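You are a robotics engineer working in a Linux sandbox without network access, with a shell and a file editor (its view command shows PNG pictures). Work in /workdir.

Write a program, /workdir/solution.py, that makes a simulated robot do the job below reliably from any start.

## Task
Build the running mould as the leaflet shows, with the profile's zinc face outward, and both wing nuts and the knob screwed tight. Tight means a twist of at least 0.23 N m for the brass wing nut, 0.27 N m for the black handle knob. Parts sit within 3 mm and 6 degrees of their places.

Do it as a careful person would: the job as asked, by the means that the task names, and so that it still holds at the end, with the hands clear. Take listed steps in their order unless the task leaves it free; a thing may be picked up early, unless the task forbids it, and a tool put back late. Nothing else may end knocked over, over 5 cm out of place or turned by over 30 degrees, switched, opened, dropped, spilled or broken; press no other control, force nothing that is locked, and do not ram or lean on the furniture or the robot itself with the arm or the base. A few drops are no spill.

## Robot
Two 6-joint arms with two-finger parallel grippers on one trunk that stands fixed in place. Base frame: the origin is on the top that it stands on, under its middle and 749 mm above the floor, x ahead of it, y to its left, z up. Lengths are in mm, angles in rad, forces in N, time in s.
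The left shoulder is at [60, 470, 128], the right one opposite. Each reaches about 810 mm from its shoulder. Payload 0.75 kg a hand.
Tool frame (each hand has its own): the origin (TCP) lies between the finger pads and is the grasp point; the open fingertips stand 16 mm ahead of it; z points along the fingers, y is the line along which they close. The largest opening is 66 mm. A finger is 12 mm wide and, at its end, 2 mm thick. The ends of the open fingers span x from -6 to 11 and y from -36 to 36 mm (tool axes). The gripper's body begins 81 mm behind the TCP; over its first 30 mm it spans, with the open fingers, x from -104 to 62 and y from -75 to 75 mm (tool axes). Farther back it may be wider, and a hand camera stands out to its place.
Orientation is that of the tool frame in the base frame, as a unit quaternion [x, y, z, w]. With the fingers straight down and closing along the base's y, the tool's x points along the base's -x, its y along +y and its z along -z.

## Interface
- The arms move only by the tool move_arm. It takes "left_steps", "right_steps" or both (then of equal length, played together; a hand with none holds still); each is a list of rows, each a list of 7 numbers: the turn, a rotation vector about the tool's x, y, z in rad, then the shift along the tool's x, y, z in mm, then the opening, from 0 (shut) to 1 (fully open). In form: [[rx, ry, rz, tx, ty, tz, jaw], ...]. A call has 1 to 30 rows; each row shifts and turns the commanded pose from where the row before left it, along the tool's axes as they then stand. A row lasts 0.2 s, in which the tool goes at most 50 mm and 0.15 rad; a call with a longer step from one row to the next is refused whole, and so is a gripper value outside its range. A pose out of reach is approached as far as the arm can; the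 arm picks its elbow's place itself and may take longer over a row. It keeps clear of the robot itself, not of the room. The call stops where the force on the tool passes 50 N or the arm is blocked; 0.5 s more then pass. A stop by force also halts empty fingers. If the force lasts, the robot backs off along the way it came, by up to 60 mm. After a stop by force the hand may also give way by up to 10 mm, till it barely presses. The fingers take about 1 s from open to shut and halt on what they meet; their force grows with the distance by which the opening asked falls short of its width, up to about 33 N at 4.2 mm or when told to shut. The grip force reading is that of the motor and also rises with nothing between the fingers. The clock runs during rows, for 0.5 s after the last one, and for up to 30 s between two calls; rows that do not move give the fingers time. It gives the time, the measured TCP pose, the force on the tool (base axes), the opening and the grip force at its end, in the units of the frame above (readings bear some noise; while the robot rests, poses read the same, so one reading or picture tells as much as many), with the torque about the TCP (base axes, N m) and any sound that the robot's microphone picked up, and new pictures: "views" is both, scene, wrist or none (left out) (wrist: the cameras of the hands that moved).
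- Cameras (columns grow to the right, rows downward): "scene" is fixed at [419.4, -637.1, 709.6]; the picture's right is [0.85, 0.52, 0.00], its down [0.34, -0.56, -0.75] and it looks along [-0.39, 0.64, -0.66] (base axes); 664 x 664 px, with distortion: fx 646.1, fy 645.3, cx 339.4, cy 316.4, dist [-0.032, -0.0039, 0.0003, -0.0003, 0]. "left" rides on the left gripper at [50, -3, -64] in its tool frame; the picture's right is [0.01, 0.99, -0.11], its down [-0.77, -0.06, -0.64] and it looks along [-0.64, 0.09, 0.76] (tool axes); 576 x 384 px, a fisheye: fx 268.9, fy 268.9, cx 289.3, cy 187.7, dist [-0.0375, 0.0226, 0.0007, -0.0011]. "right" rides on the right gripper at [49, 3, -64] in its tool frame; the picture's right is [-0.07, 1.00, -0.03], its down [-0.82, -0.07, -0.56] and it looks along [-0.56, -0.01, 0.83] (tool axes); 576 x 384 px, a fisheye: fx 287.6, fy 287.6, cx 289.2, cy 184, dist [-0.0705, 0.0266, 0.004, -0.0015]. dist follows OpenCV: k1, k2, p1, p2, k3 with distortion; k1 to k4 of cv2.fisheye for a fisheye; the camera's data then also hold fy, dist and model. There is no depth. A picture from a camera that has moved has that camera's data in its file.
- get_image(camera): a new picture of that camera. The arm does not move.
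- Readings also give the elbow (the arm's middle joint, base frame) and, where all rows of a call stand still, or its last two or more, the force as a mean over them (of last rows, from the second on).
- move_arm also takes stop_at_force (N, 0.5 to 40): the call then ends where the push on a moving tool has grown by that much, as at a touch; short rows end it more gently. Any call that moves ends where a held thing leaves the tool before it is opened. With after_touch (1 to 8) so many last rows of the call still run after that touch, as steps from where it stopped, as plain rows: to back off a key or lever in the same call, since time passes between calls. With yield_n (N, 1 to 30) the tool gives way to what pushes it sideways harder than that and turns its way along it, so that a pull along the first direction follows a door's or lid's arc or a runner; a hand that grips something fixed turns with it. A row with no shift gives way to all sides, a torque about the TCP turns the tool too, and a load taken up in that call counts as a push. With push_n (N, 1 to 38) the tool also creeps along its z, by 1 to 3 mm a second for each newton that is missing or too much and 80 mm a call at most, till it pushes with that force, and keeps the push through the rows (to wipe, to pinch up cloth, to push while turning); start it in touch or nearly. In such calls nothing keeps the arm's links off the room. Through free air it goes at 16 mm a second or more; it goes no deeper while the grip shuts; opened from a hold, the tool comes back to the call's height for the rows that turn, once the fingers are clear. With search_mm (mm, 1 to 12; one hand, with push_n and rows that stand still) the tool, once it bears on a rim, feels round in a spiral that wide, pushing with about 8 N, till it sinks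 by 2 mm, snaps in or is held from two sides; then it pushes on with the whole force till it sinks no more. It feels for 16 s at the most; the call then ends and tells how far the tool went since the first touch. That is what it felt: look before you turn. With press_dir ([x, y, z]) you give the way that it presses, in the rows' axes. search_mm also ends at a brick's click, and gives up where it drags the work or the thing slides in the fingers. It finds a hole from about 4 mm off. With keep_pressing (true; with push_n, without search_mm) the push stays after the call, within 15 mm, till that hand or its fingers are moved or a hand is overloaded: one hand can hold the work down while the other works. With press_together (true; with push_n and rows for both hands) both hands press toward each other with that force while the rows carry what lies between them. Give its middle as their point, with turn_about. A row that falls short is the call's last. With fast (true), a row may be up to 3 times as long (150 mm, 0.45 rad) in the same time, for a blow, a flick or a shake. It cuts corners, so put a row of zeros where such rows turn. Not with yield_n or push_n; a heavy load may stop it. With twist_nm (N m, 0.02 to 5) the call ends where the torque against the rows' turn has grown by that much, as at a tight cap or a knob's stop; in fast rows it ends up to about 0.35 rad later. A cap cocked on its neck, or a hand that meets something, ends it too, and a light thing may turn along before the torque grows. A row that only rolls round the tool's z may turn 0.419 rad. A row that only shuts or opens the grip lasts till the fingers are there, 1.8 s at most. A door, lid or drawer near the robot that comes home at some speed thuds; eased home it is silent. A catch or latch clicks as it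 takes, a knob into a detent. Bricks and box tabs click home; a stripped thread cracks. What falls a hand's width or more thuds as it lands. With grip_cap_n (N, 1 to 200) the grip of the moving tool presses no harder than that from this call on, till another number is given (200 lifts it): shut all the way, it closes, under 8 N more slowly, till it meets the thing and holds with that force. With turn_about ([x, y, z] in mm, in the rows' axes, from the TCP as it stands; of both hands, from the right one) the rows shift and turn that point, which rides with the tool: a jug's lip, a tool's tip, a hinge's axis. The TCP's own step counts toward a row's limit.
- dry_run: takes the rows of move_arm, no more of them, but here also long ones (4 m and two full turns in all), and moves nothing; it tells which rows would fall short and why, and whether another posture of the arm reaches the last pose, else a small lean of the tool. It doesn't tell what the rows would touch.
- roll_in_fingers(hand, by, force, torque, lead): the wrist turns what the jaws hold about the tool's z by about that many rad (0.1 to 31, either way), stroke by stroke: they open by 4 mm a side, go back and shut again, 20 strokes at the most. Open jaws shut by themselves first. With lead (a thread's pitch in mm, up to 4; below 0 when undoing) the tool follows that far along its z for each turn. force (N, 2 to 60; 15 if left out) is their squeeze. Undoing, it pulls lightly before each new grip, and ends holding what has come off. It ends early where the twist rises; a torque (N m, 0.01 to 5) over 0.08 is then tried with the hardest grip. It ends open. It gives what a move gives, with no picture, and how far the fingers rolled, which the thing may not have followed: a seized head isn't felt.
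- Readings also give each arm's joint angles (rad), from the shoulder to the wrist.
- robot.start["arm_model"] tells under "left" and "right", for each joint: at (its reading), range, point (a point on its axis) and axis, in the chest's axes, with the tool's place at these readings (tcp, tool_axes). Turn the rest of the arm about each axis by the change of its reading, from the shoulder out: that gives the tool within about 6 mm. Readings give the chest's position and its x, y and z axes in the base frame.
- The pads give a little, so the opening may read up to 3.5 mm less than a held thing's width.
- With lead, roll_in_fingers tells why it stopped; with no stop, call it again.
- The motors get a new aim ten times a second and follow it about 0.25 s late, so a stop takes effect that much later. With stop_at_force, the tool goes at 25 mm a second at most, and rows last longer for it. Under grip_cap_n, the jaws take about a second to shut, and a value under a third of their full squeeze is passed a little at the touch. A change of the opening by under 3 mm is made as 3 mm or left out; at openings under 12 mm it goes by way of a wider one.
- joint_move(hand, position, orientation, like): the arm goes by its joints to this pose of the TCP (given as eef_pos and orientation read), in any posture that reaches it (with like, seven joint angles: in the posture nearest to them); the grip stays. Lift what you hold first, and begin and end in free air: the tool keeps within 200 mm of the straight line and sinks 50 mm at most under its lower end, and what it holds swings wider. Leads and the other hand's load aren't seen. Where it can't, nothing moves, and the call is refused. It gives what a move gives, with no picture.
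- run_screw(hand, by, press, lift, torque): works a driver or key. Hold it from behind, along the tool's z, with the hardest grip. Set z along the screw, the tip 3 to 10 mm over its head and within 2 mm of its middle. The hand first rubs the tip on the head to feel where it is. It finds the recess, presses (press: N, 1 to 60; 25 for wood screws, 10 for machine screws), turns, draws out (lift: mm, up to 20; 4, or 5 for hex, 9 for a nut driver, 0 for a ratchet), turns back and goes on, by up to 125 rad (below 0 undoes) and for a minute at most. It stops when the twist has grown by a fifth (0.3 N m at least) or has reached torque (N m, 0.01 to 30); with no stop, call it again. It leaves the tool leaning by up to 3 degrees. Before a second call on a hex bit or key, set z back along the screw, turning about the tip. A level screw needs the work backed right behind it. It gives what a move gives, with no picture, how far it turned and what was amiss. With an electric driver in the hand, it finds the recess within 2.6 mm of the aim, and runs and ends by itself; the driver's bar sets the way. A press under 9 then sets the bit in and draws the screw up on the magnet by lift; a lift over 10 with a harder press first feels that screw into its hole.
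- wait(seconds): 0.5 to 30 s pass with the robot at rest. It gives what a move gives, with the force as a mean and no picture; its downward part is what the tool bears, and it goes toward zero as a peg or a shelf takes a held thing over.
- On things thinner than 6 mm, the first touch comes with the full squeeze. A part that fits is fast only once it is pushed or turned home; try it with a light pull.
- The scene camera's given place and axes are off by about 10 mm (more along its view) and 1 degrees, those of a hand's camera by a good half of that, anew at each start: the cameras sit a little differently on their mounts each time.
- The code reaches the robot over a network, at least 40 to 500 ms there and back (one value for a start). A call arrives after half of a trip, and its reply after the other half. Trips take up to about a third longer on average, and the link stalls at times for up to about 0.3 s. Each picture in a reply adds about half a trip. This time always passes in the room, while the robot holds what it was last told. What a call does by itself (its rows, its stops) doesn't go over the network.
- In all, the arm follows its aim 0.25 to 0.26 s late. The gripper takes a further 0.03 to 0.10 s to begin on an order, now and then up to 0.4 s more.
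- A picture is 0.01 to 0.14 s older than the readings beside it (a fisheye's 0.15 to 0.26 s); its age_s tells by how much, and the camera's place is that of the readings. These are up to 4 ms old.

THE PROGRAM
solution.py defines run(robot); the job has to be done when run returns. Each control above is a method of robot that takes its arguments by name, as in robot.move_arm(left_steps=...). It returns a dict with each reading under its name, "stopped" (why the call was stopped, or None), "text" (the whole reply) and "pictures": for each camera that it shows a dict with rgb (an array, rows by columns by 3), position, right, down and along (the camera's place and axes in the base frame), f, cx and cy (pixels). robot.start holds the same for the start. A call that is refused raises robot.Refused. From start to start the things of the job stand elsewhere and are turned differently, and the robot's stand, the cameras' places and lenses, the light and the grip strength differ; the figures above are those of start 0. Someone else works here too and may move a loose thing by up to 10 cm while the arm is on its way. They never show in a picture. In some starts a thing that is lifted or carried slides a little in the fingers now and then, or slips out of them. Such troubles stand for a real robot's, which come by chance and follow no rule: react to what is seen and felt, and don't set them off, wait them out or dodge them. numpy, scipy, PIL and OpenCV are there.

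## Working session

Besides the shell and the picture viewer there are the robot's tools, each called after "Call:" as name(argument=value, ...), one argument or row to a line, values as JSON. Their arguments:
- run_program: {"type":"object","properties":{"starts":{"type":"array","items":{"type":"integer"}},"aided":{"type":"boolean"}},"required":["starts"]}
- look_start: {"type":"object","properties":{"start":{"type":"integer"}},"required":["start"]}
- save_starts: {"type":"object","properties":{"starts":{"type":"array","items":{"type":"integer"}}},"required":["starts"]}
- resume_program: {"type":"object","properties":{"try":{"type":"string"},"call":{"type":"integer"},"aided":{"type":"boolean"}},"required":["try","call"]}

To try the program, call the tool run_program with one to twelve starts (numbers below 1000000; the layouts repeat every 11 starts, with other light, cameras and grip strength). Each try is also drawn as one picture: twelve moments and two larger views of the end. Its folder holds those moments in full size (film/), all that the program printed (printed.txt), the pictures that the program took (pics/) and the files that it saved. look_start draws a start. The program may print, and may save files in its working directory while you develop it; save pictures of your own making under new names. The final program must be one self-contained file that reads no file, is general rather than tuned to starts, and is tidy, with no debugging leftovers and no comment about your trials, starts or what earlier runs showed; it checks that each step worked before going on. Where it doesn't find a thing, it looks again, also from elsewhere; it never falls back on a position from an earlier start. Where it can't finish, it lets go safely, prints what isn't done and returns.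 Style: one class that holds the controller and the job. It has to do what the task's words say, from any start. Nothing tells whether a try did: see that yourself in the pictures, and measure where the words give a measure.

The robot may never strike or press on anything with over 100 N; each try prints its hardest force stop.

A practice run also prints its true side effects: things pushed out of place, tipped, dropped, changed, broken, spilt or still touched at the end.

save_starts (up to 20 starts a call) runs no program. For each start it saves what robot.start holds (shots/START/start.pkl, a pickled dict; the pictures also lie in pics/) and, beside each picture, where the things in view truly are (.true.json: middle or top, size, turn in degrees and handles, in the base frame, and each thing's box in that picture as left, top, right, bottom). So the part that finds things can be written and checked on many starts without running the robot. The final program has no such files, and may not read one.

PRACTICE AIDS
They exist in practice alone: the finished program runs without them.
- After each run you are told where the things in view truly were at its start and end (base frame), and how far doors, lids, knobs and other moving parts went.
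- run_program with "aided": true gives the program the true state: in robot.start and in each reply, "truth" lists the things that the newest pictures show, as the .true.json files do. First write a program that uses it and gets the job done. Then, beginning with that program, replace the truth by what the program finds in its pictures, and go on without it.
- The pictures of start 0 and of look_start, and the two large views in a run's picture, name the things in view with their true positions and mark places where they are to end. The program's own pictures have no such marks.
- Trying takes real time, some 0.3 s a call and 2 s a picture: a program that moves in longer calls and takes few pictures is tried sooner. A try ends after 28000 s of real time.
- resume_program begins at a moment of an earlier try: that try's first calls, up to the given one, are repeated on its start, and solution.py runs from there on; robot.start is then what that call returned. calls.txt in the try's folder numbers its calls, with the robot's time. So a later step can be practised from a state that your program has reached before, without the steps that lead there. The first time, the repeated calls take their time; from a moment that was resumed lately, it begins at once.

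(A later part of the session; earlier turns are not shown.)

```bash
cd /workdir && cat src/00_head.py src/01_geom.py src/02_shapes.py
```

```text
"""Builds the plasterer's running mould.

The hand cameras first calibrate both arms on the grain of the bench. Every part is then found
and followed by fitting the edges of its shape to the pictures, on the bench and in the fingers.
Lengths are in mm, angles in rad, and poses are 4 x 4 matrices in the base frame.
"""
from contextlib import suppress
from itertools import islice, product
from types import SimpleNamespace as Record

import cv2
import numpy as np
from numpy.linalg import inv, norm
from scipy.spatial import ConvexHull
from scipy.spatial.distance import cdist
from scipy.spatial.transform import Rotation

RANDOM = np.random.default_rng(0)

# ---------------------------------------------------------------- poses


def rot(axis, angle):
    """Rotation matrix about axis 0, 1 or 2."""
    c, s = np.cos(angle), np.sin(angle)
    i, j = (axis + 1) % 3, (axis + 2) % 3
    R = np.eye(3)
    R[i, i], R[i, j], R[j, i], R[j, j] = c, -s, s, c
    return R


def rigid(R, p):
    T = np.eye(4)
    T[:3, :3], T[:3, 3] = R, p
    return T


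def at(x=0.0, y=0.0, z=0.0, yaw=0.0):
    return rigid(rot(2, yaw), (x, y, z))


def carry(T, points):
    return np.asarray(points, float) @ T[:3, :3].T + T[:3, 3]


def nudge(T, step):
    """T shifted by step[:3] and turned about its own origin by step[3:]."""
    return rigid(Rotation.from_rotvec(step[3:]).as_matrix() @ T[:3, :3], T[:3, 3] + step[:3])


def differ(A, B):
    """The step that nudges B to A."""
    return np.r_[A[:3, 3] - B[:3, 3], Rotation.from_matrix(A[:3, :3] @ B[:3, :3].T).as_rotvec()]


def first(pair):
    return pair[0]


def unit(v):
    return v / (norm(v, axis=-1, keepdims=True) + 1e-12)


def yaw_of(T):
    return np.arctan2(T[1, 0], T[0, 0])


def wrap(angle):
    return (angle + np.pi) % (2 * np.pi) - np.pi


# ---------------------------------------------------------------- cameras


def project(lens, points):
    """Pixels, in a hand's fisheye, of points that are given in its frame."""
    x, y, z = points[..., 0], points[..., 1], points[..., 2]
    k = [float(c) for c in lens["dist"]]
    r = np.hypot(x, y) + 1e-6
    t = np.arctan2(r, z)
    s = t * t
    gain = np.where(t < 1.35, t * (1 + s * (k[0] + s * (k[1] + s * (k[2] + s * k[3])))), 9) / r
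    return np.stack([lens["cx"] + lens["f"] * gain * x, lens["cy"] + lens["fy"] * gain * y], -1)


def pixels_of(view, points):
    return project(view.lens, (points - view.T[:3, 3].astype(points.dtype)) @ view.T[:3, :3].astype(points.dtype))


def camera_pose(lens):
    u, _, v = np.linalg.svd(np.array([lens["right"], lens["down"], lens["along"]]).T)
    return rigid(u @ v, lens["position"])


def sample(image, pixels):
    """Bilinear samples at a two-dimensional array of pixels; zero outside the picture."""
    return cv2.remap(image, pixels.astype(np.float32), None, cv2.INTER_LINEAR)


def blur(image, sigma):
    return cv2.GaussianBlur(image, (0, 0), sigma)


def level_grid(low, high, z, step):
    """Points of a level rectangle; x runs along the columns."""
    x, y = np.meshgrid(np.arange(low[0], high[0], step), np.arange(low[1], high[1], step))
    return np.dstack([x, y, np.full(x.shape, z)]).astype(np.float32)


# ---------------------------------------------------------------- an arm, in its shoulder's frame

UPPER_ARM, FOREARM, HAND = np.array([59.55, 0.0, 300.0]), 300.0, 199.75
REACH = 600.0                                            # from the shoulder to the wrist
LOW = np.array([-3.0, -1.75, 0.4, -2.2, 0.3, -3.0])
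HIGH = np.array([3.0, 1.18, 3.0, 2.2, 2.15, 3.0])
SAG = np.array([0, 2.2, 3.0, 12.0, 12.0, 0]) / 1000      # rad per N m
SLACK = np.array([16, 45, 0, 20, 0, 20]) / 1000          # a turn that gets a joint past its friction
ROLL, STROKE = np.eye(6)[5], np.pi + 0.3                 # the last joint, and the turn it makes to drive a nut
PITCH = np.array([0, 1, 1, 0, 1, 0])                     # the joints that turn as the hand rises or sinks
PARKED = np.array([0, -0.4, 1.6, 0, 1.8, 0])
OPEN, MARGIN = 66.0, 18.0                                # the jaws' widest opening; room to keep on the way
SIDE_GAP = 6.0                                           # room between a part and each finger that passes it
DOWN = rot(1, np.pi)
TIPS, PADS = 15.5, at(3.5, 0, 8)                         # the fingertips and the pads' middle, in the tool's frame


def skeleton(q):
    """Tool pose, a point on each joint's axis, and the axes, at the joint angles q."""
    waist = rot(2, q[0])
    elbow = waist @ rot(1, q[1]) @ UPPER_ARM
    fore = waist @ rot(1, q[1] + q[2]) @ rot(2, q[3])
    wrist = elbow + FOREARM * fore[:, 2]
    tool = fore @ rot(1, q[4]) @ rot(2, q[5])
    points = np.array([0 * elbow, 0 * elbow, elbow, wrist, wrist, wrist])
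    axes = np.array([waist[:, 2], waist[:, 1], waist[:, 1], fore[:, 2], fore[:, 1], tool[:, 2]])
    return rigid(tool, wrist + HAND * tool[:, 2]), points, axes


def forward(q):
    return skeleton(q)[0]


def inverse(T):
    """Elbow-up joint angles of a tool pose; the arm is stretched toward one out of reach."""
    wrist = T[:3, 3] - HAND * T[:3, 2]
    upper, crook = norm(UPPER_ARM), np.arctan2(UPPER_ARM[0], UPPER_ARM[2])
    bend = np.arccos(np.clip((wrist @ wrist - upper**2 - FOREARM**2) / (2 * upper * FOREARM), -1, 1))
    waist = np.arctan2(wrist[1], wrist[0])
    lean = np.arctan2(norm(wrist[:2]), wrist[2])
    lean -= np.arctan2(FOREARM * np.sin(bend), upper + FOREARM * np.cos(bend))
    M = (rot(2, waist) @ rot(1, lean + bend)).T @ T[:3, :3]
    return np.array([waist, lean - crook, bend + crook, np.arctan2(M[1, 2], M[0, 2]),
                     np.arccos(np.clip(M[2, 2], -1, 1)), np.arctan2(M[2, 1], -M[2, 0])])


def stride(turns):
    """About how far the hand goes for these turns of the joints."""
    return norm(turns * (450, 450, 350, 200, 200, 130))


def weight_torque(q, load=0.0):
    """Torque (N m) on each joint from the arm's weight and a load (kg) in the fingers."""
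    T, points, axes = skeleton(q)
    masses = ((2, 0.8, 0.6 * points[2]), (3, 0.75, 0.45 * points[2] + 0.55 * points[3]),
              (6, 0.9, carry(T, (-10, 0, -120))), (6, load, T[:3, 3]))
    torque = np.zeros(6)
    for n, mass, centre in masses:
        lever = centre - points[:n]
        torque[:n] += 9.81e-3 * mass * (lever[:, 0] * axes[:n, 1] - lever[:, 1] * axes[:n, 0])
    return torque


# Balls (x, y, z, radius) that cover a shut finger and the rest of the hand, in the tool's frame, and the mast.
FINGER_BALLS = np.array([(0.5, 1.5, 13, 2.7), (6.5, 1.5, 13, 2.7), (0, 3, 5, 4), (8, 3, 5, 4), (0, 5, -7, 6),
                         (10, 5, -7, 6), (1, 8, -22, 9), (12, 8, -22, 9), (7, 14, -44, 21), (7, 18, -64, 26),
                         (0, 20, -100, 28)])
PALM_BALLS = np.array([(0, 65, -87, 19), (0, -65, -87, 19), (0, 42, -99, 28), (0, -42, -99, 28), (54, 0, -70, 20),
                       (42, 0, -98, 22), (0, 0, -115, 38), (-55, 0, -125, 25), (-88, 0, -112, 35), (0, 0, -160, 40),
                       (0, 0, -200, 48)], float)
MAST_BALLS = np.array([(0, 0, 0, 54), (0, 0, 30, 54), (0, 0, 60, 39)]
                      + [(-0.28 * (z - 60), 0, z, 32) for z in range(90, 700, 30)])


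def arm_balls(q, gap):
    """Balls that cover the hand and, as the last ten, the forearm and the upper arm."""
    T, (_, _, elbow, wrist, _, _), _ = skeleton(q)
    finger = FINGER_BALLS + (0, gap / 2, 0, 0)
    hand = np.vstack([finger, finger * (1, -1, 1, 1), PALM_BALLS])
    hand[:, :3] = carry(T, hand[:, :3])
    share = np.arange(6)[:, None] / 6
    links = np.vstack([elbow + share * (wrist - elbow), (1 - share[1:5]) * elbow])
    return np.vstack([hand, np.hstack([links, np.full((10, 1), 44)])])


# ---------------------------------------------------------------- shapes


def box(xs, ys, zs):
    return np.array(list(product(xs, ys, zs)), float)


def prism(outline, half):
    """An outline in x and z, drawn out along y."""
    return np.array([(x, y, z) for x, z in outline for y in (-half, half)], float)


def turned(profile, x=0.0, y=0.0):
    """A profile of (radius, z), turned about an upright axis."""
    angles = np.arange(24) * np.pi / 12
    return np.array([(x + r * np.cos(a), y + r * np.sin(a), z) for r, z in profile for a in angles])


def stud(x, y, foot, top):
    return turned([(3, foot), (3, top - 1.5), (2, top)], x, y)


def shape(pieces, holes=(), spacing=3.0, crease=0.45):
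    """A solid made of convex pieces, with sample points along its edges and its holes' rims.

    An edge that bends by less than the crease shows only where it is the solid's outline."""
    hulls = [ConvexHull(piece) for piece in pieces]
    planes = [np.unique(hull.equations.round(4), axis=0) for hull in hulls]
    rows = []
    for hull in hulls:
        for face, k in product(range(len(hull.simplices)), range(3)):
            other = hull.neighbors[face, k]
            one, two = hull.equations[face, :3], hull.equations[other, :3]
            if face < other and one @ two < 0.9995:
                a, b = hull.points[np.delete(hull.simplices[face], k)]
                count = max(1, round(norm(b - a) / spacing))
                rows += [(a + (b - a) * (i + 0.5) / count, unit(b - a), one, two) for i in range(count)]
    rows = np.array(rows)
    rounded = (rows[:, 2] * rows[:, 3]).sum(1) > np.cos(crease)
    angles = (np.arange(24)[:, None, None] + 0.5) * np.pi / 12
    probes = rows[:, 0] + 0.2 * (np.cos(angles) * rows[:, 2] + np.sin(angles) * np.cross(rows[:, 1], rows[:, 2]))
    buried = np.any([(probes @ p[:, :3].T + p[:, 3] < 0).all(2) for p in planes], 0).sum(0)
    real = (buried < 24) & (rounded | (buried != 12))
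    rows, rounded = list(rows[real]), list(rounded[real])
    for centre, radius, normal in holes:
        side = np.roll(normal, 1)
        for a in angles.ravel():
            spoke = np.cos(a) * side + np.sin(a) * np.cross(normal, side)
            rows.append((centre + radius * spoke, np.cross(normal, spoke), normal, normal))
            rounded.append(False)
    rows, corners = np.array(rows, float), np.vstack(pieces)
    spots = rows[np.unique(rows[:, 0] // (4 * spacing), axis=0, return_index=True)[1], 0]
    return Record(pieces=pieces, planes=planes, points=rows[:, 0], tangents=rows[:, 1], normals=rows[:, 2:],
                  rounded=np.array(rounded), spots=spots, low=corners.min(0), high=corners.max(0),
                  boxes=np.array([(piece.min(0), piece.max(0)) for piece in pieces]))


def resized(solid, scale):
    lengths = {key: scale * getattr(solid, key) for key in ("points", "spots", "low", "high", "boxes")}
    return Record(**{**vars(solid), **lengths, "planes": [planes * (1, 1, 1, scale) for planes in solid.planes]})


def middle(thing):
    return carry(thing.pose, (thing.solid.low + thing.solid.high) / 2)


def among(thing, things):
    return any(thing is other for other in things)


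def cloud(solid, pose):
    """Small balls along a solid's edges."""
    return np.hstack([carry(pose, solid.spots), np.ones((len(solid.spots), 1))])


def apart(balls, others):
    return (cdist(balls[:, :3], others[:, :3]) - others[:, 3] - balls[:, 3:]).min()


def distance_to(thing, points):
    """Distance of each point from the boxes round a thing's pieces."""
    local = ((points - thing.pose[:3, 3]) @ thing.pose[:3, :3])[:, None]
    outside = np.maximum(thing.solid.boxes[:, 0] - local, local - thing.solid.boxes[:, 1])
    return (norm(outside.clip(0), axis=2) + outside.max(2).clip(None, 0)).min(1)


def blocked(solid, points, eye, margin):
    """Which lines of sight from the points to the eye pass through the solid (all in its frame)."""
    ray = eye - points + 1e-9
    a, b = (solid.low - margin - points) / ray, (solid.high + margin - points) / ray
    near = np.flatnonzero(np.minimum(a, b).max(1).clip(0) < np.maximum(a, b).min(1).clip(None, 1))
    hit = np.zeros(len(points), bool)
    for planes in solid.planes if len(near) else ():
        start = points[near] @ planes[:, :3].T + planes[:, 3] - margin
        rate = ray[near] @ planes[:, :3].T + 1e-12
        cross = -start / rate
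        hit[near] |= np.where(rate < 0, cross, 0).max(1).clip(0) < np.where(rate > 0, cross, 1).min(1).clip(None, 1)
    return hit


TOP, LAP, BRACE = 85.0, 45.0, 12.0    # top of slipper and stock, floor of their joint, a brace's thickness
STUD_X, STUD_Y, HOLES = 165.0, 88.0, 93.5
UP = np.array([0.0, 0.0, 1.0])


def slipper_shape():
    half = prism([(9.7, LAP), (110, LAP), (110, TOP - 6), (104, TOP), (11.8, TOP), (9.7, TOP - 4)], 20)[:, (1, 0, 2)]
    return shape([box((-20, 20), (-110, 110), (0, LAP)), half, half * (1, -1, 1),
                  box((-18, 18), (70.5, 104), (TOP, TOP + BRACE)),
                  stud(0, -STUD_Y, TOP, 108), stud(0, STUD_Y, TOP + BRACE, 120)])


def stock_shape():
    spans = [(-42, 0, -21, 0), (-21, LAP, 21, LAP), (21, 0, 48, 0), (48, 21, 131, 59), (131, 59, 149, 59),
             (149, 59, 174, 39), (174, 39, 188, 10), (188, 10, 196, 0.1), (196, 0, 226, 0)]
    board = [prism([(a, u), (b, v), (b, TOP), (a, TOP)], 9) for a, u, b, v in spans]
    lips = [np.vstack([box(xs, (-23, -15), (0, 75)), box(xs, (-23, -17.7), (80,))])
            for xs in ((23.5, 42.5), (197, 216))]
    spacers = [box(xs, (-15, -9), (0, 80)) for xs in ((23.5, 32), (207.5, 216))]
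    return shape(board + lips + spacers + [stud(STUD_X, 0, TOP, 121)], [((0, 0, TOP), 4, UP)])


def plate_shape():
    spans = [(-85.5, 0, -75, 0), (-75, 12, -20, 19), (-20, 19, -3, 25), (-3, 25, 11.5, 42), (11.5, 50, 26, 50),
             (26, 42, 44, 37), (44, 37, 59, 23), (59, 23, 70, 4), (70, 0, 85.5, 0)]
    sheet = [prism([(a, u), (b, v), (b, 80), (a, 80)], 2.5) for a, u, b, v in spans]
    return shape(sheet + [box((-68, -36), (-2.5, 2.5), (80, 107))],
                 [((-52, 2.5 * side, 97.5), 3.5, np.array([0.0, side, 0.0])) for side in (-1, 1)])


def nut_shape():
    wing = prism([(4.5, 0.5), (8, 0.5), (15.8, 9), (15.8, 19), (11, 19), (4.5, 9)], 2)
    return shape([turned([(8, 0), (8, 9)]), wing, wing * (-1, 1, 1)], [((0, 0, 9), 2.8, UP)], 1.2)


def knob_shape():
    neck, ball = [(11.8, 0), (11.8, 16), (11, 22)], [(11, 22), (17, 31), (19, 42), (15, 51), (4, 55)]
    return shape([turned(neck), turned(ball)], spacing=2.0, crease=1.0)


def finger_shape(side):
    blade = [(x, y, 15.5) for x in (-2, 9) for y in (0, 2.5)]
    blade += [(-10.5, 6, -42), (25.5, 6, -42), (-10.5, 21, -42), (23, 21, -42)]
    knuckle = [(-13, 9.4, -75), (31, 7.3, -55), (-13, 32, -75), (24, 32, -46), (27, 32, -62), (-13, 32, -46)]
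    return shape([np.array(piece, float) * (1, side, 1) for piece in (blade, blade[4:] + knuckle)])


SHAPES = {
    "slipper": slipper_shape(),
    "stock": stock_shape(),
    "plate": plate_shape(),
    "pin": shape([turned([(2.2, 0), (3.85, 4), (3.85, 58)]), turned([(8.85, 58), (8.85, 73.7)])], spacing=2.0),
    "brace": shape([box((-107.5, 107.5), (-13, 13), (0, BRACE))], [((x, 0, BRACE), 3.75, UP) for x in (-HOLES, HOLES)]),
    "nut": nut_shape(),
    "knob": knob_shape(),
    "block": shape([box((-115, 115), (-22, 22), (0, 24))]),
}
ARM_BASE = shape([box((-100, 100), (-45, 45), (-128, -120)), box((-72, 72), (-72, 72), (-128, -120)),
                  box((-58, 58), (-58, 58), (-128, 35)), box((-182, 0), (-42, 42), (-128, -50))], spacing=50)
LEAFLET, LEAFLET_LEAN = shape([box((-230, 230), (0, 80), (0, 325))], spacing=50), rigid(rot(0, -0.6), (0, 0, 0))
FINGERS = {side: finger_shape(side) for side in (-1, 1)}
```

```bash
cd /workdir && cp -r src src_ctx9 && cat src/03_edges.py src/05_job.py
```

```text
# ---------------------------------------------------------------- edges in pictures

SHAPE_ERROR = 0.0

def fingers(tool, gap):
    return [Record(solid=solid, pose=tool @ at(y=side * gap / 2)) for side, solid in FINGERS.items()]


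def open_field(lens, mount, gap):
    """Mask of the pixels that show neither the dark rim of the lens nor the hand's own fingers."""
    mask = np.ones(lens["rgb"].shape[:2], np.uint8)
    rows, columns = np.indices(mask.shape)
    radius = np.hypot(columns - lens["cx"], rows - lens["cy"]).astype(int)
    lit = np.bincount(radius.ravel(), blur(lens["rgb"], 1).max(2).ravel() > 16) / np.bincount(radius.ravel()).clip(1)
    mask[radius > np.flatnonzero(lit > 0.3).max(initial=0) - 4] = 0
    mix = np.linspace(0, 1, 9)[:, None, None, None]
    for finger in fingers(inv(mount), gap):
        for piece in finger.solid.pieces:
            points = carry(finger.pose, (mix * piece[:, None] + (1 - mix) * piece).reshape(-1, 3))
            points = points[points[:, 2] > 0.25 * norm(points, axis=1)]
            cv2.fillConvexPoly(mask, cv2.convexHull(project(lens, points).round().astype(np.int32)), 0)
    return cv2.erode(mask, np.ones((7, 7)), borderValue=0)


def slopes(image):
    return [cv2.Scharr(image, -1, 1 - k, k) / 32 for k in (0, 1)]


def doubled(x, y):
    """A direction with its angle doubled, so that opposite directions count alike."""
    return np.stack([x * x - y * y, 2 * x * y], -1)


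def tone(view):
    return blur(view.lens["rgb"].astype(np.float32), 0.8)


def prepare(view):
    """Adds to a view its colour slopes, the slope that mere grain gives, and a map of the edges' directions."""
    view.mask = open_field(view.lens, view.arm.mount, view.gap)
    gain = 10000 * cv2.dilate(view.mask, np.ones((3, 3))).astype(np.float32) / (blur(tone(view).mean(2), 8) + 20)
    slope = np.array(slopes(tone(view))) * gain[..., None]
    energy = (slope**2).sum((0, 3))
    view.slope, view.grain = slope.astype(np.int16), 1.5 * np.median(energy[view.mask > 0])**0.5 + 40
    view.edges = doubled(*slope).sum(2) / (blur(energy, 1.5) + view.grain**2)[..., None]


def outline(view, part, screens):
    """The part's edge points that a view shows past the screens: places, pixels and normals in the picture."""
    solid, eye = part.solid, view.T[:3, 3]
    facing = (solid.normals * (carry(inv(part.pose), eye) - solid.points)[:, None]).sum(2) > 0
    index = np.flatnonzero(np.where(solid.rounded, facing[:, 0] != facing[:, 1], facing.any(1)))
    points = carry(part.pose, solid.points[index])
    pixels = pixels_of(view, points)
    along = pixels_of(view, points + 0.1 * solid.tangents[index] @ part.pose[:3, :3].T) - pixels
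    depth = norm(points - eye, axis=1)
    length = 10 * norm(along, axis=1) * depth / view.lens["f"]
    seen = (sample(view.mask, pixels[None])[0] > 0) & (length > 0.25)
    ahead = unit(points[seen] - eye) @ (view.balls[:, :3] - eye).T
    inside = norm(view.balls[:, :3] - eye, axis=1)**2 - ahead**2 < view.balls[:, 3]**2
    seen[seen] = ~(inside & (ahead > 0) & (ahead < depth[seen, None])).any(1)
    for screen in [part] + [thing for thing in screens + view.screens if thing is not part]:
        back, margin = inv(screen.pose), -0.05 if screen is part else 0.3
        seen[seen] = ~blocked(screen.solid, carry(back, points[seen]), carry(back, eye), margin)
        if not seen.any():
            break
    points, pixels, across = points[seen], pixels[seen], unit(along[seen])[:, ::-1] * (1, -1)
    rates = np.stack([10 * ((pixels_of(view, points + 0.1 * axis) - pixels) * across).sum(1) for axis in np.eye(3)], 1)
    return Record(view=view, index=index[seen], points=points, pixels=pixels, across=across, rates=rates,
                  length=length[seen].clip(0, 1))


def outlines(views, parts, screens):
    found = [outline(view, part, screens) for view in views for part in parts]
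    return [edges for edges in found if len(edges.points) > 2]


def nearest_edges(edges, reach):
    """Offset (pixels) of the likeliest edge within reach of each point, and how distinct it is (0 to 1)."""
    view, across = edges.view, edges.across
    if view.slope is None:
        return np.zeros(len(across)), np.full(len(across), 0.7)
    offsets = np.arange(-np.ceil(reach) - 0.5, np.ceil(reach) + 0.6, 0.5)
    spots = edges.pixels[:, None] + offsets[:, None] * across[:, None]
    along = (across[:, ::-1] * (1, -1))[:, None]
    profile = norm(sum(sample(view.slope[k], spots + shift * along) * across[:, k, None, None]
                       for shift in (-1.5, 0, 1.5) for k in (0, 1)), axis=2) / 3
    left, top, right = profile[:, :-2], profile[:, 1:-1], profile[:, 2:]
    distinct = top**2 / (top**2 + view.grain**2) * ((top > left) & (top >= right))
    best = (distinct * top**0.3 * np.exp(-(offsets[1:-1] / reach)**2)).argmax(1)
    left, top, right, distinct = (a[np.arange(len(best)), best] for a in (left, top, right, distinct))
    peak = 0.25 * (right - left) / np.maximum(2 * top - left - right, 1e-9)
    return offsets[best + 1] + peak.clip(-0.25, 0.25), distinct


def body_rates(edges, pivot):
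    """Pixels by which each edge point moves along its normal as its part shifts and turns in a frame."""
    rates = edges.rates @ pivot[:3, :3]
    return np.hstack([rates, np.cross(carry(inv(pivot), edges.points), rates)])


def moved(pivot, step):
    return pivot @ nudge(np.eye(4), step) @ inv(pivot)


def mounted(part, seat, play=1.0):
    """A part of the mould, as a body to fit within its play about a seat."""
    pivot = at(*seat[:3, 3], yaw_of(part.pose))
    return Record(parts=[part], pivot=pivot, step=differ(inv(pivot) @ part.pose, at()), loose=np.full(6, 0.7),
                  spread=play * np.array([0.6, 0.6, 0.4, 0.004, 0.004, 0.1 if part.name == "nut" else 0.007]))


def agreement(found, pivot, moves, smear):
    """For each move of the outlines: how well the edges agree that fix them along the pivot's x, y and z (to 1)."""
    total, weight = np.zeros((len(moves), 3)), np.full(3, 1e-9)
    for edges in found:
        points = edges.points.astype(np.float32) @ moves[:, :3, :3].transpose(0, 2, 1) + moves[:, None, :3, 3]
        field = blur(edges.view.edges, smear) if smear else edges.view.edges
        response = (sample(field, pixels_of(edges.view, points)) * doubled(*edges.across.T)).sum(2)
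        share = (edges.rates @ pivot[:3, :3])**2 * edges.length[:, None]
        total, weight = total + response @ share, weight + share.sum(0)
    return total / weight


def support(views, parts, screens):
    """How well the pictures bear out the parts' poses: about 0 if they aren't there, and up to 1 if they are."""
    found = outlines(views, parts, screens)
    agree = agreement(found, parts[0].pose, np.eye(4, dtype=np.float32)[None], 0)[0]
    return (agree.min() + agree.mean()) / 2 * min(1, sum(len(edges.points) for edges in found) / 25)


def hunt(views, body, screens, smears=(3, 1.5, 1)):
    """Moves a body, within its spread, to where a random search finds its edges best borne out."""
    found = outlines(views, body.parts, screens)
    best, scatter = np.zeros(6), np.diag(body.spread)
    for smear in smears:
        steps = np.vstack([best, best + RANDOM.normal(size=(200, 6)) @ scatter])
        moves = np.array([moved(body.pivot, step) for step in steps], np.float32)
        merit = agreement(found, body.pivot, moves, smear).mean(1) - 0.002 * ((steps / body.spread)**2).sum(1)
        elite = steps[np.argsort(-merit)[:12]]
        best, scatter = elite[0], 0.6 * np.linalg.cholesky(np.cov(elite.T) + 0.02 * scatter.T @ scatter).T
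    body.step = best
    for part in body.parts:
        part.pose = moved(body.pivot, best) @ part.pose


def fit(views, bodies, screens, reaches=(4, 3, 2, 2), resize=False):
    """Fits the bodies' edges to the views. Returns the covariance of their steps, and the factor on their size."""
    spread = np.r_[np.ravel([body.spread for body in bodies]), np.ravel([view.doubt for view in views]),
                   0.03 if resize else 1e-9]
    total = np.r_[np.ravel([body.step for body in bodies]), np.zeros(6 * len(views) + 1)]
    views = [Record(**vars(view), slots=6 * (len(bodies) + k) + np.arange(6)) for k, view in enumerate(views)]
    for reach in reaches:
        system = np.column_stack([np.diag(spread**-2), -total * spread**-2])
        for b, body in enumerate(bodies):
            for edges in outlines(views, body.parts, screens):
                miss, distinct = nearest_edges(edges, reach)
                blurred = np.maximum(1.2, SHAPE_ERROR * norm(edges.rates, axis=1))
                weight = np.sqrt(distinct * edges.length / (1 + (3 * miss / reach)**2)) / blurred
                rates = np.column_stack([body_rates(edges, body.pivot), -body_rates(edges, edges.view.T),
                                         (edges.rates * (edges.points - body.parts[0].pose[:3, 3])).sum(1)])
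                columns = np.r_[6 * b:6 * b + 6, edges.view.slots, len(total) - 1]
                add_rows(system, columns, rates * weight[:, None], miss * weight)
        step = np.linalg.solve(system[:, :-1], system[:, -1])
        total += step
        for view in views:
            view.T = moved(view.T, step[view.slots]) @ view.T
        for b, body in enumerate(bodies):
            body.step = total[6 * b:6 * b + 6]
            for part in body.parts:
                part.pose = moved(body.pivot, step[6 * b:6 * b + 6]) @ part.pose
                part.solid = resized(part.solid, 1 + step[-1]) if resize else part.solid
    return inv(system[:, :-1])[:6 * len(bodies), :6 * len(bodies)], 1 + total[-1]


def edge_plan(views, grid):
    """The directions of the edges that the views agree on at a level grid's height."""
    total, weight = np.zeros(grid.shape[:2] + (2,), np.float32), np.full(grid.shape[:2], 0.2, np.float32)
    for view in views:
        pixels = pixels_of(view, grid)
        drop = np.float32(max(view.T[2, 3] - grid[0, 0, 2], 1))
        share = sample(view.mask, pixels) * (drop / norm(grid - view.T[:3, 3].astype(np.float32), axis=2))**4
        direction = unit(doubled(*slopes(sample(tone(view), pixels))).sum(2))
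        total += direction * (share * sample(norm(view.edges, axis=2), pixels))[..., None]
        weight += share
    return total / weight[..., None]


def correlate(plan, template):
    return cv2.filter2D(plan, -1, template, borderType=cv2.BORDER_CONSTANT)


def sightings(views, solid, height, foot, low, high, turns):
    """The likeliest upright poses of a solid in a rectangle of the bench, by its level edges at one height."""
    step = 1.5
    grid = level_grid(low, high, foot + height, step)
    plan = blur(edge_plan(views, grid), 0.8)
    rim = (np.abs(solid.points[:, 2] - height) < 0.7) & (np.abs(solid.tangents[:, 2]) < 0.1)
    centre = at(*(solid.points[rim, :2].min(0) + solid.points[rim, :2].max(0)) / 2)
    half = int(norm(solid.points[rim, :2] - centre[:2, 3], axis=1).max() / step) + 2
    best, best_yaw = np.full(grid.shape[:2], -1.0), np.zeros(grid.shape[:2])
    for yaw in np.arange(90 if half > 20 else 1) * np.pi / 90:
        x, y, _ = (carry(at(yaw=yaw) @ inv(centre), solid.points[rim]) / step).round().astype(int).T + half
        template = np.zeros((2 * half + 1, 2 * half + 1, 2), np.float32)
        np.add.at(template, (y, x), -doubled(*(rot(2, yaw) @ solid.tangents[rim].T)[:2]))
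        score = sum(correlate(plan[..., k], template[..., k]) for k in (0, 1))
        best, best_yaw = np.maximum(best, score), np.where(score > best, yaw, best_yaw)
    for _ in range(30):
        cell = np.unravel_index(best.argmax(), best.shape)
        yield [at(*grid[cell][:2], foot, best_yaw[cell] + turn) @ inv(centre) for turn in turns]
        best[norm(grid - grid[cell], axis=2) < 20] = -1


def leaflet_foot(views, bench):
    """Pose of the leaflet's lower edge: a strip of paper that is paler than the bench before and beside it."""
    grid = level_grid((-520, -640), (680, 640), bench, 5)
    total, weight = np.zeros(grid.shape[:2], np.float32), np.full(grid.shape[:2], 0.5, np.float32)
    for name in {view.arm.name for view in views}:
        own = [(view, pixels_of(view, grid)) for view in views if view.arm.name == name]
        seen = np.array([sample(view.mask, pixels) > 0 for view, pixels in own])
        blue = np.log([sample(cv2.dilate(tone(view)[..., 2], np.ones((3, 3))), pixels) + 5 for view, pixels in own])
        total += ((blue - np.median(blue[seen & (norm(grid - (130, 0, 0), axis=2) < 200)])).clip(0) * seen).sum(0)
        weight += seen.sum(0)
    best, spread = [], level_grid((-280, -280), (281, 281), 0, 5)
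    for yaw in np.radians(np.r_[64:117:2, 244:297:2]):
        x, y, _ = np.moveaxis(carry(at(yaw=-yaw), spread), 2, 0)
        strip = (0 < y) & (y < 70)
        paper, before, beside = (correlate(total / weight, (area / area.sum()).astype(np.float32)) for area in (
            strip & (abs(x) < 205), (-40 < y) & (y < 0) & (abs(x) < 205), strip & (abs(abs(x) - 245) < 25)))
        away = grid - (130, 0, 0)
        facing = (unit(away) @ rot(2, yaw)[:, 1] > 0.5) & (norm(away, axis=2) < 520)
        score = (2 * paper - before - beside) * facing
        best.append((score.max(), *grid.reshape(-1, 3)[score.argmax()], yaw))
    return at(*max(best)[1:])


# ---------------------------------------------------------------- the job

HALF_TURNS, ANY_TURN = np.arange(2) * np.pi, np.arange(12) * np.pi / 6
AWAY = at(z=-1000)
WALLS = np.array([(-320, -655), (510, 655)])    # the corners of the space over the bench to which the arms keep
TILTS = np.radians([0, 10, -10, 20, -20, 30, -30])


def kind(rim, least, foot=0, guesses=(0,), width=0, mass=0, holds=(), spins=HALF_TURNS, slants=(0,), alike=(0,),
         beyond=0, hover=38, keys=((0, 0, 0),), fork=0):
    """How a kind of part is found and held.

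    rim: the height of the edges that it is sought by; least: the support that shows it to be there;
    foot: the height at which it stands; guesses: the turns that its rim doesn't tell apart;
    holds: where it is pinched, with the hand at one of the spins or a slant off it, and the fingertips so far beyond;
    hover: how high over its hold the hand takes aim; alike: the turns that leave it as it was;
    keys: the points that have to meet their places in the mould; fork: the play of the jaws that spin it."""
    return Record(**locals())


KINDS = {
    "brace": kind(BRACE, 0.55, width=26, mass=0.04, holds=[(x, 0, 1.5) for x in (0, 20, -20, 40, -40, 62, -62)],
                  alike=HALF_TURNS, keys=[(-HOLES, 0, 0), (HOLES, 0, 0)]),
    "slipper": kind(TOP, 0.45, guesses=HALF_TURNS, width=40, mass=0.4, holds=[(0, 0, 34)], hover=50,
                    spins=HALF_TURNS + np.pi / 2),
    "stock": kind(TOP, 0.45, guesses=HALF_TURNS, width=18, mass=0.15, holds=[(x, 0, 52) for x in (90, 78, 102)],
                  keys=[(0, 0, 0), (0, 0, LAP)]),
    "block": kind(24, 0.45),
    "pin": kind(73.7, 0.5, foot=4, width=17.7, mass=0.01, holds=[(0, 0, 60)], spins=ANY_TURN, alike=ANY_TURN),
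    "plate": kind(80, 0.35, foot=4, width=5, mass=0.06, holds=[(-7, 0, 50)], hover=50, keys=[(-82, 0, 0), (82, 0, 0)]),
    "knob": kind(42, 0.45, width=38, mass=0.04, holds=[(0, 0, 42)], spins=ANY_TURN, alike=ANY_TURN,
                 beyond=13, fork=-5.5),
    "nut": kind(9, 0.3, guesses=ANY_TURN[:6], width=16, mass=0.02, holds=[(0, 0, 1)], slants=(0, 0.5, -0.5),
                alike=ANY_TURN, fork=2.5),
}
KIT = ("brace", "brace", "slipper", "stock", "block", "pin", "plate", "knob", "nut", "nut")
BRACE_SIDES = kind(BRACE, 0.55, width=54, holds=list(product((0, 30, -30, 60, -60), (14.5, -14.5), (3,))))
BRACE_BACK = kind(BRACE, 0.55, width=54, holds=[(x, 0, BRACE) for x in (0, 25, -25, 48, -48, 68, -68)],
                  spins=HALF_TURNS + np.pi / 2)
SLIPPER_ENDS = kind(TOP, 0.45, width=40, holds=[(0, y, 66) for y in (100, -100, 40, -40)], spins=HALF_TURNS + np.pi / 2)
STOCK_STUD = kind(TOP, 0.45, width=6, holds=[(STUD_X, 0, TOP + 2 * BRACE + 3)])


def new_part(name, scale, pose=at()):
    return Record(name=name, kind=KINDS[name], solid=resized(SHAPES[name], scale), pose=pose)


def place(parts, poses):
    for part, pose in zip(parts, poses):
        part.pose = pose


def price(plan):
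    return plan.cost if plan else np.inf


def cheapest(plans):
    return min(plans, key=price, default=None)


def brace_seat(side, z):
    return at(STUD_X / 2, side * STUD_Y / 2, z, np.arctan2(-side * STUD_Y, STUD_X))


def stage(name, kind, seat, hosts, entries, aside=0.0, release=0.0, twist=0.0):
    """One of the leaflet's steps after the slipper.

    seat: the part's pose in the mould; hosts: what carries its two ends (0 the slipper, 1 the stock); entries: the
    heights over the seat at which it enters something; aside: how far toward a chamfer it is aimed; release: the
    height from which it slides home by itself; twist: how tight it is screwed, in N m."""
    return Record(**locals())


STEPS = [stage("stock", "stock", at(), (0, 0), (TOP, TOP - LAP)),
         stage("pin", "pin", at(z=TOP - 58), (1, 1), (58,)),
         stage("profile plate", "plate", at(119.7, -12, 4), (1, 1), (81,), aside=-1, release=33),
         stage("low brace", "brace", brace_seat(-1, TOP), (0, 1), (36, 23)),
         stage("high brace", "brace", brace_seat(1, TOP + BRACE), (0, 1), (24,)),
         stage("low wing nut", "nut", at(0, -STUD_Y, TOP + BRACE), (0, 0), (11,), twist=0.23),
         stage("high wing nut", "nut", at(0, STUD_Y, TOP + 2 * BRACE), (0, 0), (11,), twist=0.23),
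         stage("knob", "knob", at(STUD_X, 0, TOP + 2 * BRACE), (1, 1), (12,), twist=0.27)]
```

```bash
cd /workdir && cat src/10_motion.py src/11_sight.py
```

```text
class MouldBuilder:
    """The controller of both arms, and the job."""

    def __init__(self, robot):
        self.robot, self.reply = robot, robot.start
        self.arms = [self.new_arm("left", 1), self.new_arm("right", -1)]
        self.fixtures = [Record(solid=ARM_BASE, pose=arm.shoulder) for arm in self.arms]
        self.parts, self.mould, self.site, self.held_off, self.errand = [], [], [], {}, None
        self.bench, self.bench_edges, self.walls, self.scale = 0.0, None, WALLS, 1.0

    def new_arm(self, name, side):
        shoulder = at(60, 470 * side, 128)
        arm = Record(name=name, shoulder=shoulder, base=shoulder, mirror=np.array([-side, 1, 1, -side, 1, -side]),
                     errors=np.zeros((4, 6)), lead=SLACK / 4, opening=OPEN, held=None, grip=None, load=0.0, mishaps=[])
        arm.aim = self.reading(arm)
        arm.q = self.joints(arm)
        arm.lens, arm.field = self.reply["pictures"][name], None
        arm.bracket = arm.mount = inv(arm.aim) @ camera_pose(arm.lens)
        return arm

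    # ------------------------------------------------------------ readings

    def other(self, arm):
        return self.arms[arm is self.arms[0]]

    def nearest(self, point):
        return min(self.arms, key=lambda arm: norm(arm.base[:3, 3] - point))

    def reading(self, arm):
        turn = Rotation.from_quat(self.reply[arm.name + "_orientation"]).as_matrix()
        return rigid(turn, self.reply[arm.name + "_eef_pos"])

    def joints(self, arm):
        return true_joints(arm.errors, inverse(inv(arm.shoulder) @ self.reading(arm)), arm.load)

    def tool(self, arm):
        return arm.base @ forward(self.joints(arm))

    def gap(self, arm):
        return self.reply[arm.name + "_finger_gap"]

    def push(self, arm):
        return self.reply[arm.name + "_ft_force"][2]

    def twist(self, arm):
        return -self.reading(arm)[:3, 2] @ self.reply[arm.name + "_ft_torque"]

    # ------------------------------------------------------------ planning

    def posture(self, arm, tool):
        """Joint angles that bring the tool to a pose, or None."""
        q = inverse(inv(arm.base) @ tool)
        return q if self.allowed(arm, q) else None

    def allowed(self, arm, q):
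        within = all(np.all((LOW < angles) & (angles < HIGH)) for angles in (q, q - arm.errors[0]))
        return within and (rot(1, q[1]) @ UPPER_ARM)[0] + FOREARM * np.sin(q[1] + q[2]) > 95

    def balls(self, arm, q, gap=None):
        balls = arm_balls(q, max(self.gap(arm), arm.opening) if gap is None else gap)
        balls[:, :3] = carry(arm.base, balls[:, :3])
        return balls

    def room(self, balls, skip=(), others=MAST_BALLS):
        """Least distance of the balls from other balls and from all things but those to skip."""
        room = min(60, apart(balls, others))
        for thing in self.fixtures + self.parts:
            local = (balls[:, :3] - thing.pose[:3, 3]) @ thing.pose[:3, :3]
            near = balls[np.maximum(thing.solid.low - local, local - thing.solid.high).max(1) - balls[:, 3] < room]
            if len(near) and not among(thing, skip):
                room = min(room, (distance_to(thing, near[:, :3]) - near[:, 3]).min())
        return room

    def clearance(self, arm, q):
        """Least distance of an arm and its load from everything else."""
        balls, other = self.balls(arm, q), self.other(arm)
        balls, upper_arm = balls[:-4], balls[-4:]
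        if arm.held:
            balls = np.vstack([cloud(arm.held.solid, arm.base @ forward(q) @ arm.grip), balls])
        others = np.vstack([MAST_BALLS, self.balls(other, other.q) + (0, 0, 0, 15)])
        within = np.hstack([balls[:, :3] - (*self.walls[0], self.bench), self.walls[1] - balls[:, :2]]) - balls[:, 3:]
        return min(apart(balls[:-6], upper_arm), within.min(), self.room(balls, [arm.held], others))

    def route(self, arm, goal):
        """Postures that lead to the goal with room to spare, or None."""
        ends = [(q, self.clearance(arm, q) - 1) for q in (arm.q, goal)]

        def free(a, b):
            shares = np.linspace(0, 1, 3 + int(stride(b - a) / 15))
            for q in a + (b - a) * RANDOM.permutation(shares)[:, None]:
                if self.clearance(arm, q) < min(MARGIN, *(room + 0.08 * stride(q - end) for end, room in ends)):
                    return False
            return True

        if free(arm.q, goal):
            return [goal]
        trees = [[[arm.q]], [[goal]]]
        for attempt in range(900):
            own, others = trees[attempt % 2], trees[1 - attempt % 2]
            way = own[RANDOM.integers(len(own)) * (attempt > 160)]
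            raised = inverse(at(z=RANDOM.uniform(20, min(60 + 2 * attempt, 300)) / len(way)**2) @ forward(way[-1]))
            way = way + [raised + RANDOM.normal(size=6) * min(0.004 * attempt, 0.4) * (1, 1, 1, 1, 1, 2)]
            if self.allowed(arm, way[-1]) and free(*way[-2:]):
                for partner in others[:1] + sorted(others[1:], key=lambda other: stride(other[-1] - way[-1]))[:5]:
                    if free(way[-1], partner[-1]):
                        return (partner + way[::-1] if attempt % 2 else way + partner[::-1])[1:]
                own.append(way)
        return None

    # ------------------------------------------------------------ motion

    def command(self, arm, q):
        """The pose to ask for, so that the joints come to rest at q."""
        return arm.shoulder @ forward(q - arm.errors[0] - (arm.errors[1] + SAG) * weight_torque(q, arm.load))

    def rows(self, arm, aims):
        steps = [differ(inv(a) @ b, np.eye(4)) for a, b in zip([arm.aim] + aims, aims)]
        return [[*step[3:].tolist(), *step[:3].tolist(), arm.opening / OPEN] for step in steps]

    def send(self, arm, rows, **options):
        self.reply = self.robot.move_arm(**{arm.name + "_steps": rows}, **options)
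        return self.reply["stopped"]

    def hindered(self, arm):
        """Whether the last call was stopped, other than by the empty fingers coming free of a part."""
        stopped = self.reply["stopped"]
        return bool(stopped and (arm.held or "left the tool" not in stopped))

    def play(self, arm, postures, **options):
        """Runs one row for each posture; returns whether the arm got through."""
        while postures:
            aims = [self.command(arm, q) for q in postures[:30]]
            last = len(aims) - 1
            if self.send(arm, self.rows(arm, aims), **options):
                last = np.argmin([stride(q - arm.lead - self.joints(arm)) for q in postures[:30]])
            arm.q, arm.aim, postures = postures[last], aims[last], postures[last + 1:]
            if self.hindered(arm):
                return False
        return True

    def roll(self, arm, goal, pace, **options):
        """Turns the last joint to an angle; returns whether it got there."""
        for attempt in range(3):
            angle = float(goal - arm.q[5])
            count = min(30, int(abs(angle) / pace) + 1)
            stopped = self.send(arm, [[0, 0, angle / count, 0, 0, 0, arm.opening / OPEN]] * count, **options)
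            if stopped:
                angle = self.joints(arm)[5] - arm.q[5]
            arm.q, arm.aim = arm.q + angle * ROLL, arm.aim @ at(yaw=angle)
            if not stopped or self.hindered(arm):
                break
        return not stopped

    def sweep(self, arm, a, b):
        """Rows from one posture to another that begin and end gently."""
        tools = [forward(q) for q in np.linspace(a, b, 9)]
        steps = np.array([differ(one, two) for one, two in zip(tools, tools[1:])])
        shift, turn = norm(steps[:, :3], axis=1).max(), norm(steps[:, 3:], axis=1).max()
        count = 8 * max(shift / (22 if arm.held else 34), turn / 0.135)
        pace = np.r_[0.3, 0.7, np.ones(max(0, int(count) - 1)), 0.7, 0.3]
        return list(a + (b - a) * (pace.cumsum() / pace.sum())[:, None])

    def glide(self, arm, postures):
        rows = []
        for a, b in zip([arm.q] + postures, postures):
            rows += self.sweep(arm, a, b) + [b] if stride(b - a) > 0 else [b]
        if not self.play(arm, rows):
            raise RuntimeError(f"the {arm.name} arm was stopped on its way")
        self.hop(arm, arm.q)

    def travel(self, arm, goal):
        route = self.route(arm, goal)
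        if route is None:
            raise RuntimeError(f"the {arm.name} arm finds no free way")
        self.glide(arm, route)

    def hop(self, arm, q):
        """A short move by the joints, which also rids the commanded pose of the errors that rows have added up."""
        aim = self.command(arm, q)
        try:
            self.reply = self.robot.joint_move(hand=arm.name, position=aim[:3, 3].tolist(),
                                               orientation=Rotation.from_matrix(aim[:3, :3]).as_quat().tolist(),
                                               like=self.reply[arm.name + "_joint angles"])
            arm.q, arm.aim = q, aim
        except self.robot.Refused:
            self.play(arm, self.sweep(arm, arm.q, q))
        if self.hindered(arm):
            raise RuntimeError(f"the {arm.name} arm was stopped")

    def park(self, arm):
        if stride(arm.q - PARKED * arm.mirror) > 0:
            self.travel(arm, PARKED * arm.mirror)

    def stand_back(self):
        for arm in sorted(self.arms, key=lambda arm: -self.tool(arm)[2, 3]):
            if not arm.held:
                self.park(arm)

    # ------------------------------------------------------------ sight

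    def imagine(self, arm, q):
        """The view from a posture, without its picture."""
        other = self.other(arm)
        balls = np.vstack([MAST_BALLS, self.balls(arm, q)[-10:], self.balls(other, self.joints(other))[-21:]])
        return Record(arm=arm, lens=arm.lens, mask=arm.field, slope=None, gap=self.gap(arm),
                      T=arm.base @ forward(q) @ arm.mount, doubt=np.repeat([0.5, 0.0015], 3), balls=balls,
                      screens=self.fixtures + fingers(self.tool(other), self.gap(other)))

    def look(self, arm):
        self.reply = self.robot.wait(seconds=0.5)
        arm.lens = self.robot.get_image(camera=arm.name)["pictures"][arm.name]
        view = self.imagine(arm, true_joints(arm.errors, joint_readings(arm, arm.lens), arm.load))
        prepare(view)
        return view

    def vantages(self, arm, target, distance, rise, count):
        """Free postures from which a hand's camera faces a target, within these distances and elevations."""
        arm.field = open_field(arm.lens, arm.mount, self.gap(arm))
        found = []
        for attempt in range(4000):
            along = rot(2, RANDOM.uniform(0, 2 * np.pi)) @ rot(1, RANDOM.uniform(*rise))[:, 0]
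            right = unit(np.cross(along, UP))
            turn = np.column_stack([right, np.cross(along, right), along]) @ rot(2, RANDOM.uniform(0, 2 * np.pi))
            eye = target - along * (RANDOM.uniform(*distance) + attempt / 40)
            q = self.posture(arm, rigid(turn @ rot(0, -0.25), eye) @ inv(arm.mount))
            if q is not None and q[2] > 0.6 and abs(q[3]) < 1.7 and self.clearance(arm, q) > MARGIN + 8:
                found.append(q)
                if len(found) == count:
                    break
        return found

    def visit(self, arm, postures):
        """Goes to the first of the postures to which there is a way."""
        for q in postures[:4]:
            route = self.route(arm, q)
            if route:
                self.glide(arm, route)
                return True
        return False

    def resting(self, parts, shift=2.0, turn=0.015, give=1.0):
        """Parts that stand on the bench together, as a body to fit."""
        base = parts[0]
        foot = self.bench + self.scale * base.kind.foot
        level = at(*base.pose[:2, 3], foot, yaw_of(base.pose)) @ inv(base.pose)
        place(parts, [level @ part.pose for part in parts])
        lean = 0.02 if base.kind.foot else 0.0015 * give
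        turn *= 12 if base.name == "nut" else 1
        return Record(parts=parts, pivot=at(*middle(base)[:2], foot, yaw_of(base.pose)), step=np.zeros(6),
                      spread=np.array([shift, shift, 0.5 * give, lean, lean, turn]), loose=np.array([1, 1, 0, 0, 0, 1]))

    def gripped(self, arm, swing=0.05, sunk=0.0):
        """The part in a hand, as a body to fit: it may slide and swing between the pads."""
        arm.held.pose = at(z=-sunk) @ self.tool(arm) @ arm.grip
        spread = np.array([2, 0.5, 2, 0.015, swing, 0.15 if arm.held.name == "nut" else 0.015])
        return Record(parts=[arm.held], pivot=self.tool(arm) @ PADS, step=np.zeros(6), spread=spread,
                      loose=np.array([0.5, 0, 0.5, 0, 1, 0]))

    def follow(self, views, body):
        """Fits a body near where it is believed to be; returns how well the pictures bear that out."""
        start, results = [part.pose for part in body.parts], []
        for smears in ((), (3, 1.5, 1)):
            place(body.parts, start)
            hunt(views, body, self.parts, smears)
            fit(views, [body], self.parts)
            results.append((support(views, body.parts, self.parts), [part.pose for part in body.parts], body.step))
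        merit, poses, body.step = max(results, key=first)
        place(body.parts, poses)
        return merit

    def track(self, views, body):
        """Follows a body, seeking ever more widely till it is well borne out; returns whether it was found."""
        start, spread, least = [part.pose for part in body.parts], body.spread, body.parts[0].kind.least
        results = [(0.75 * least, start, np.zeros(6))]
        for width in (1, 3, 3, 7, 7):
            body.spread = spread * width**body.loose
            merit = self.follow(views, body) - 0.02 * (width - 1)
            results.append((merit, [part.pose for part in body.parts], body.step))
            place(body.parts, start)
            if merit > 1.4 * least:
                break
        _, poses, body.step = max(results, key=first)
        place(body.parts, poses)
        return poses is not start

    def guesses(self, parts, views, low, high):
        """Lists of poses at which the first of these parts may stand, the likeliest first."""
        part = parts[0]
        foot = self.bench + self.scale * part.kind.foot
        if part.name == "plate":
            block = self.named("block")[0]
            yield [block.pose @ at(x * self.scale, 0, 0, turn) for x in (-15, 15) for turn in HALF_TURNS]
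            return
        rivals = self.fixtures + [other for other in self.parts if not among(other, parts) and not other.kind.foot
                                  and not (part.kind.foot and other.name == "block")]
        for poses in sightings(views, part.solid, self.scale * part.kind.rim, foot, low, high, part.kind.guesses):
            centre = middle(Record(solid=part.solid, pose=poses[0]))
            if norm(centre[:2]) > 45 and all(distance_to(thing, centre[None]) > 4 for thing in rivals):
                yield poses

    def find(self, parts, views, low=(-230, -460), high=(410, 460)):
        """Seeks parts that stand together in a rectangle of the bench; returns whether they are there."""
        best, least = (-1, [part.pose for part in parts]), parts[0].kind.least
        for poses in islice(self.guesses(parts, views, low, high), 6):
            near = sorted(views, key=lambda view: norm(view.T[:2, 3] - poses[0][:2, 3]))[:12]
            for pose in poses:
                place(parts, [pose @ inv(parts[0].pose) @ part.pose for part in parts])
                best = max(best, (self.follow(near, self.resting(parts)), [part.pose for part in parts]), key=first)
            if best[0] > 1.4 * least:
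                break
        place(parts, best[1])
        return best[0] > least

    def gauge(self, views):
        """Finds the size of the parts, roughly, by a brace."""
        brace, trials = new_part("brace", 1), []
        for (pose,) in list(islice(self.guesses([brace], views, (-230, -460), (410, 460)), 2)):
            for scale in np.arange(0.88, 1.13, 0.02):
                brace = new_part("brace", scale, pose)
                body = self.resting([brace])
                body.spread[0] = 8
                hunt(views, body, [])
                trials.append((support(views, [brace], []), scale))
        self.scale = max(trials, default=(0, 1.0))[1]

    def overlook(self, target, distance=(260, 320), rise=(1.05, 1.5)):
        """Views of a place from several sides, taken by the nearest free hand."""
        arm = min(self.arms, key=lambda arm: (arm.held is not None, norm(arm.base[:3, 3] - target)))
        if not self.other(arm).held:
            self.park(self.other(arm))
        views = []

        def novelty(q):
            eye = arm.base @ forward(q) @ arm.mount
            return min((norm((eye - view.T)[:3, 3]) for view in views), default=0)

        for _ in range(4):
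            if self.visit(arm, sorted(self.vantages(arm, target, distance, rise, 12), key=novelty, reverse=True)):
                views.append(self.look(arm))
        return views

    def close_up(self, part):
        return self.overlook(middle(part), (130, 200), (0.5, 1.1))

    def relocate(self, parts):
        """Looks for parts that may have been moved together: where they were, round that place, all over the bench."""
        centre = middle(parts[0])[:2]
        views = self.overlook(np.r_[centre, 30])
        if not (self.follow(views, self.resting(parts)) > 1.2 * parts[0].kind.least
                or self.find(parts, views, centre - 270, centre + 270) or self.find(parts, self.survey())):
            raise RuntimeError(f"the {parts[0].name} is nowhere to be seen")

    def survey(self):
        views = []
        for arm in [arm for arm in self.arms if not arm.held]:
            self.stand_back()
            for q in SURVEY * arm.mirror:
                if self.clearance(arm, q) > 10 and self.visit(arm, [q]):
                    views.append(self.look(arm))
                    views[-1].bracket = inv(self.reading(arm)) @ camera_pose(arm.lens)
        self.stand_back()
        return views

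    def calibrate(self, views):
        """Finds the arms' errors, the bench, and the leaflet at its wall; returns whether the grain sufficed."""
        for arm in self.arms:
            seats = [differ(view.bracket, arm.bracket) for view in views if view.arm is arm]
            arm.bracket = nudge(arm.bracket, np.median(seats, 0))
        self.bench, marks = adjust(self.arms, views)
        if len(marks) < 500:
            return False
        self.bench_edges = ConvexHull(marks).equations
        for arm in self.arms:
            arm.q = self.joints(arm)
        for view in views:
            prepare(view)
            view.doubt = np.repeat([0.1, 0.0003], 3)
        foot = leaflet_foot(views, self.bench)
        self.fixtures[2:] = [Record(solid=LEAFLET, pose=foot @ LEAFLET_LEAN)]
        self.walls = WALLS + ([(0, 0), (200, 0)] if foot[0, 3] < 0 else [(-200, 0), (0, 0)])
        return True

    def take_stock(self, views):
        """Finds all parts and their size."""
        self.parts = []
        self.gauge(views)
        for name in KIT:
            part = new_part(name, self.scale)
            if not self.find([part], views):
                self.relocate([part])
            self.parts.append(part)
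        large = [part for part in self.parts if part.name in ("brace", "slipper", "stock")]
        self.scale *= fit(views, [self.resting([part]) for part in large], self.parts, resize=True)[1]
        for part in self.parts:
            part.solid = resized(SHAPES[part.name], self.scale)
        fit(views, [self.resting([part]) for part in self.parts], self.parts)

    def named(self, name):
        return [part for part in self.parts if part.name == name and not among(part, self.mould)]
```

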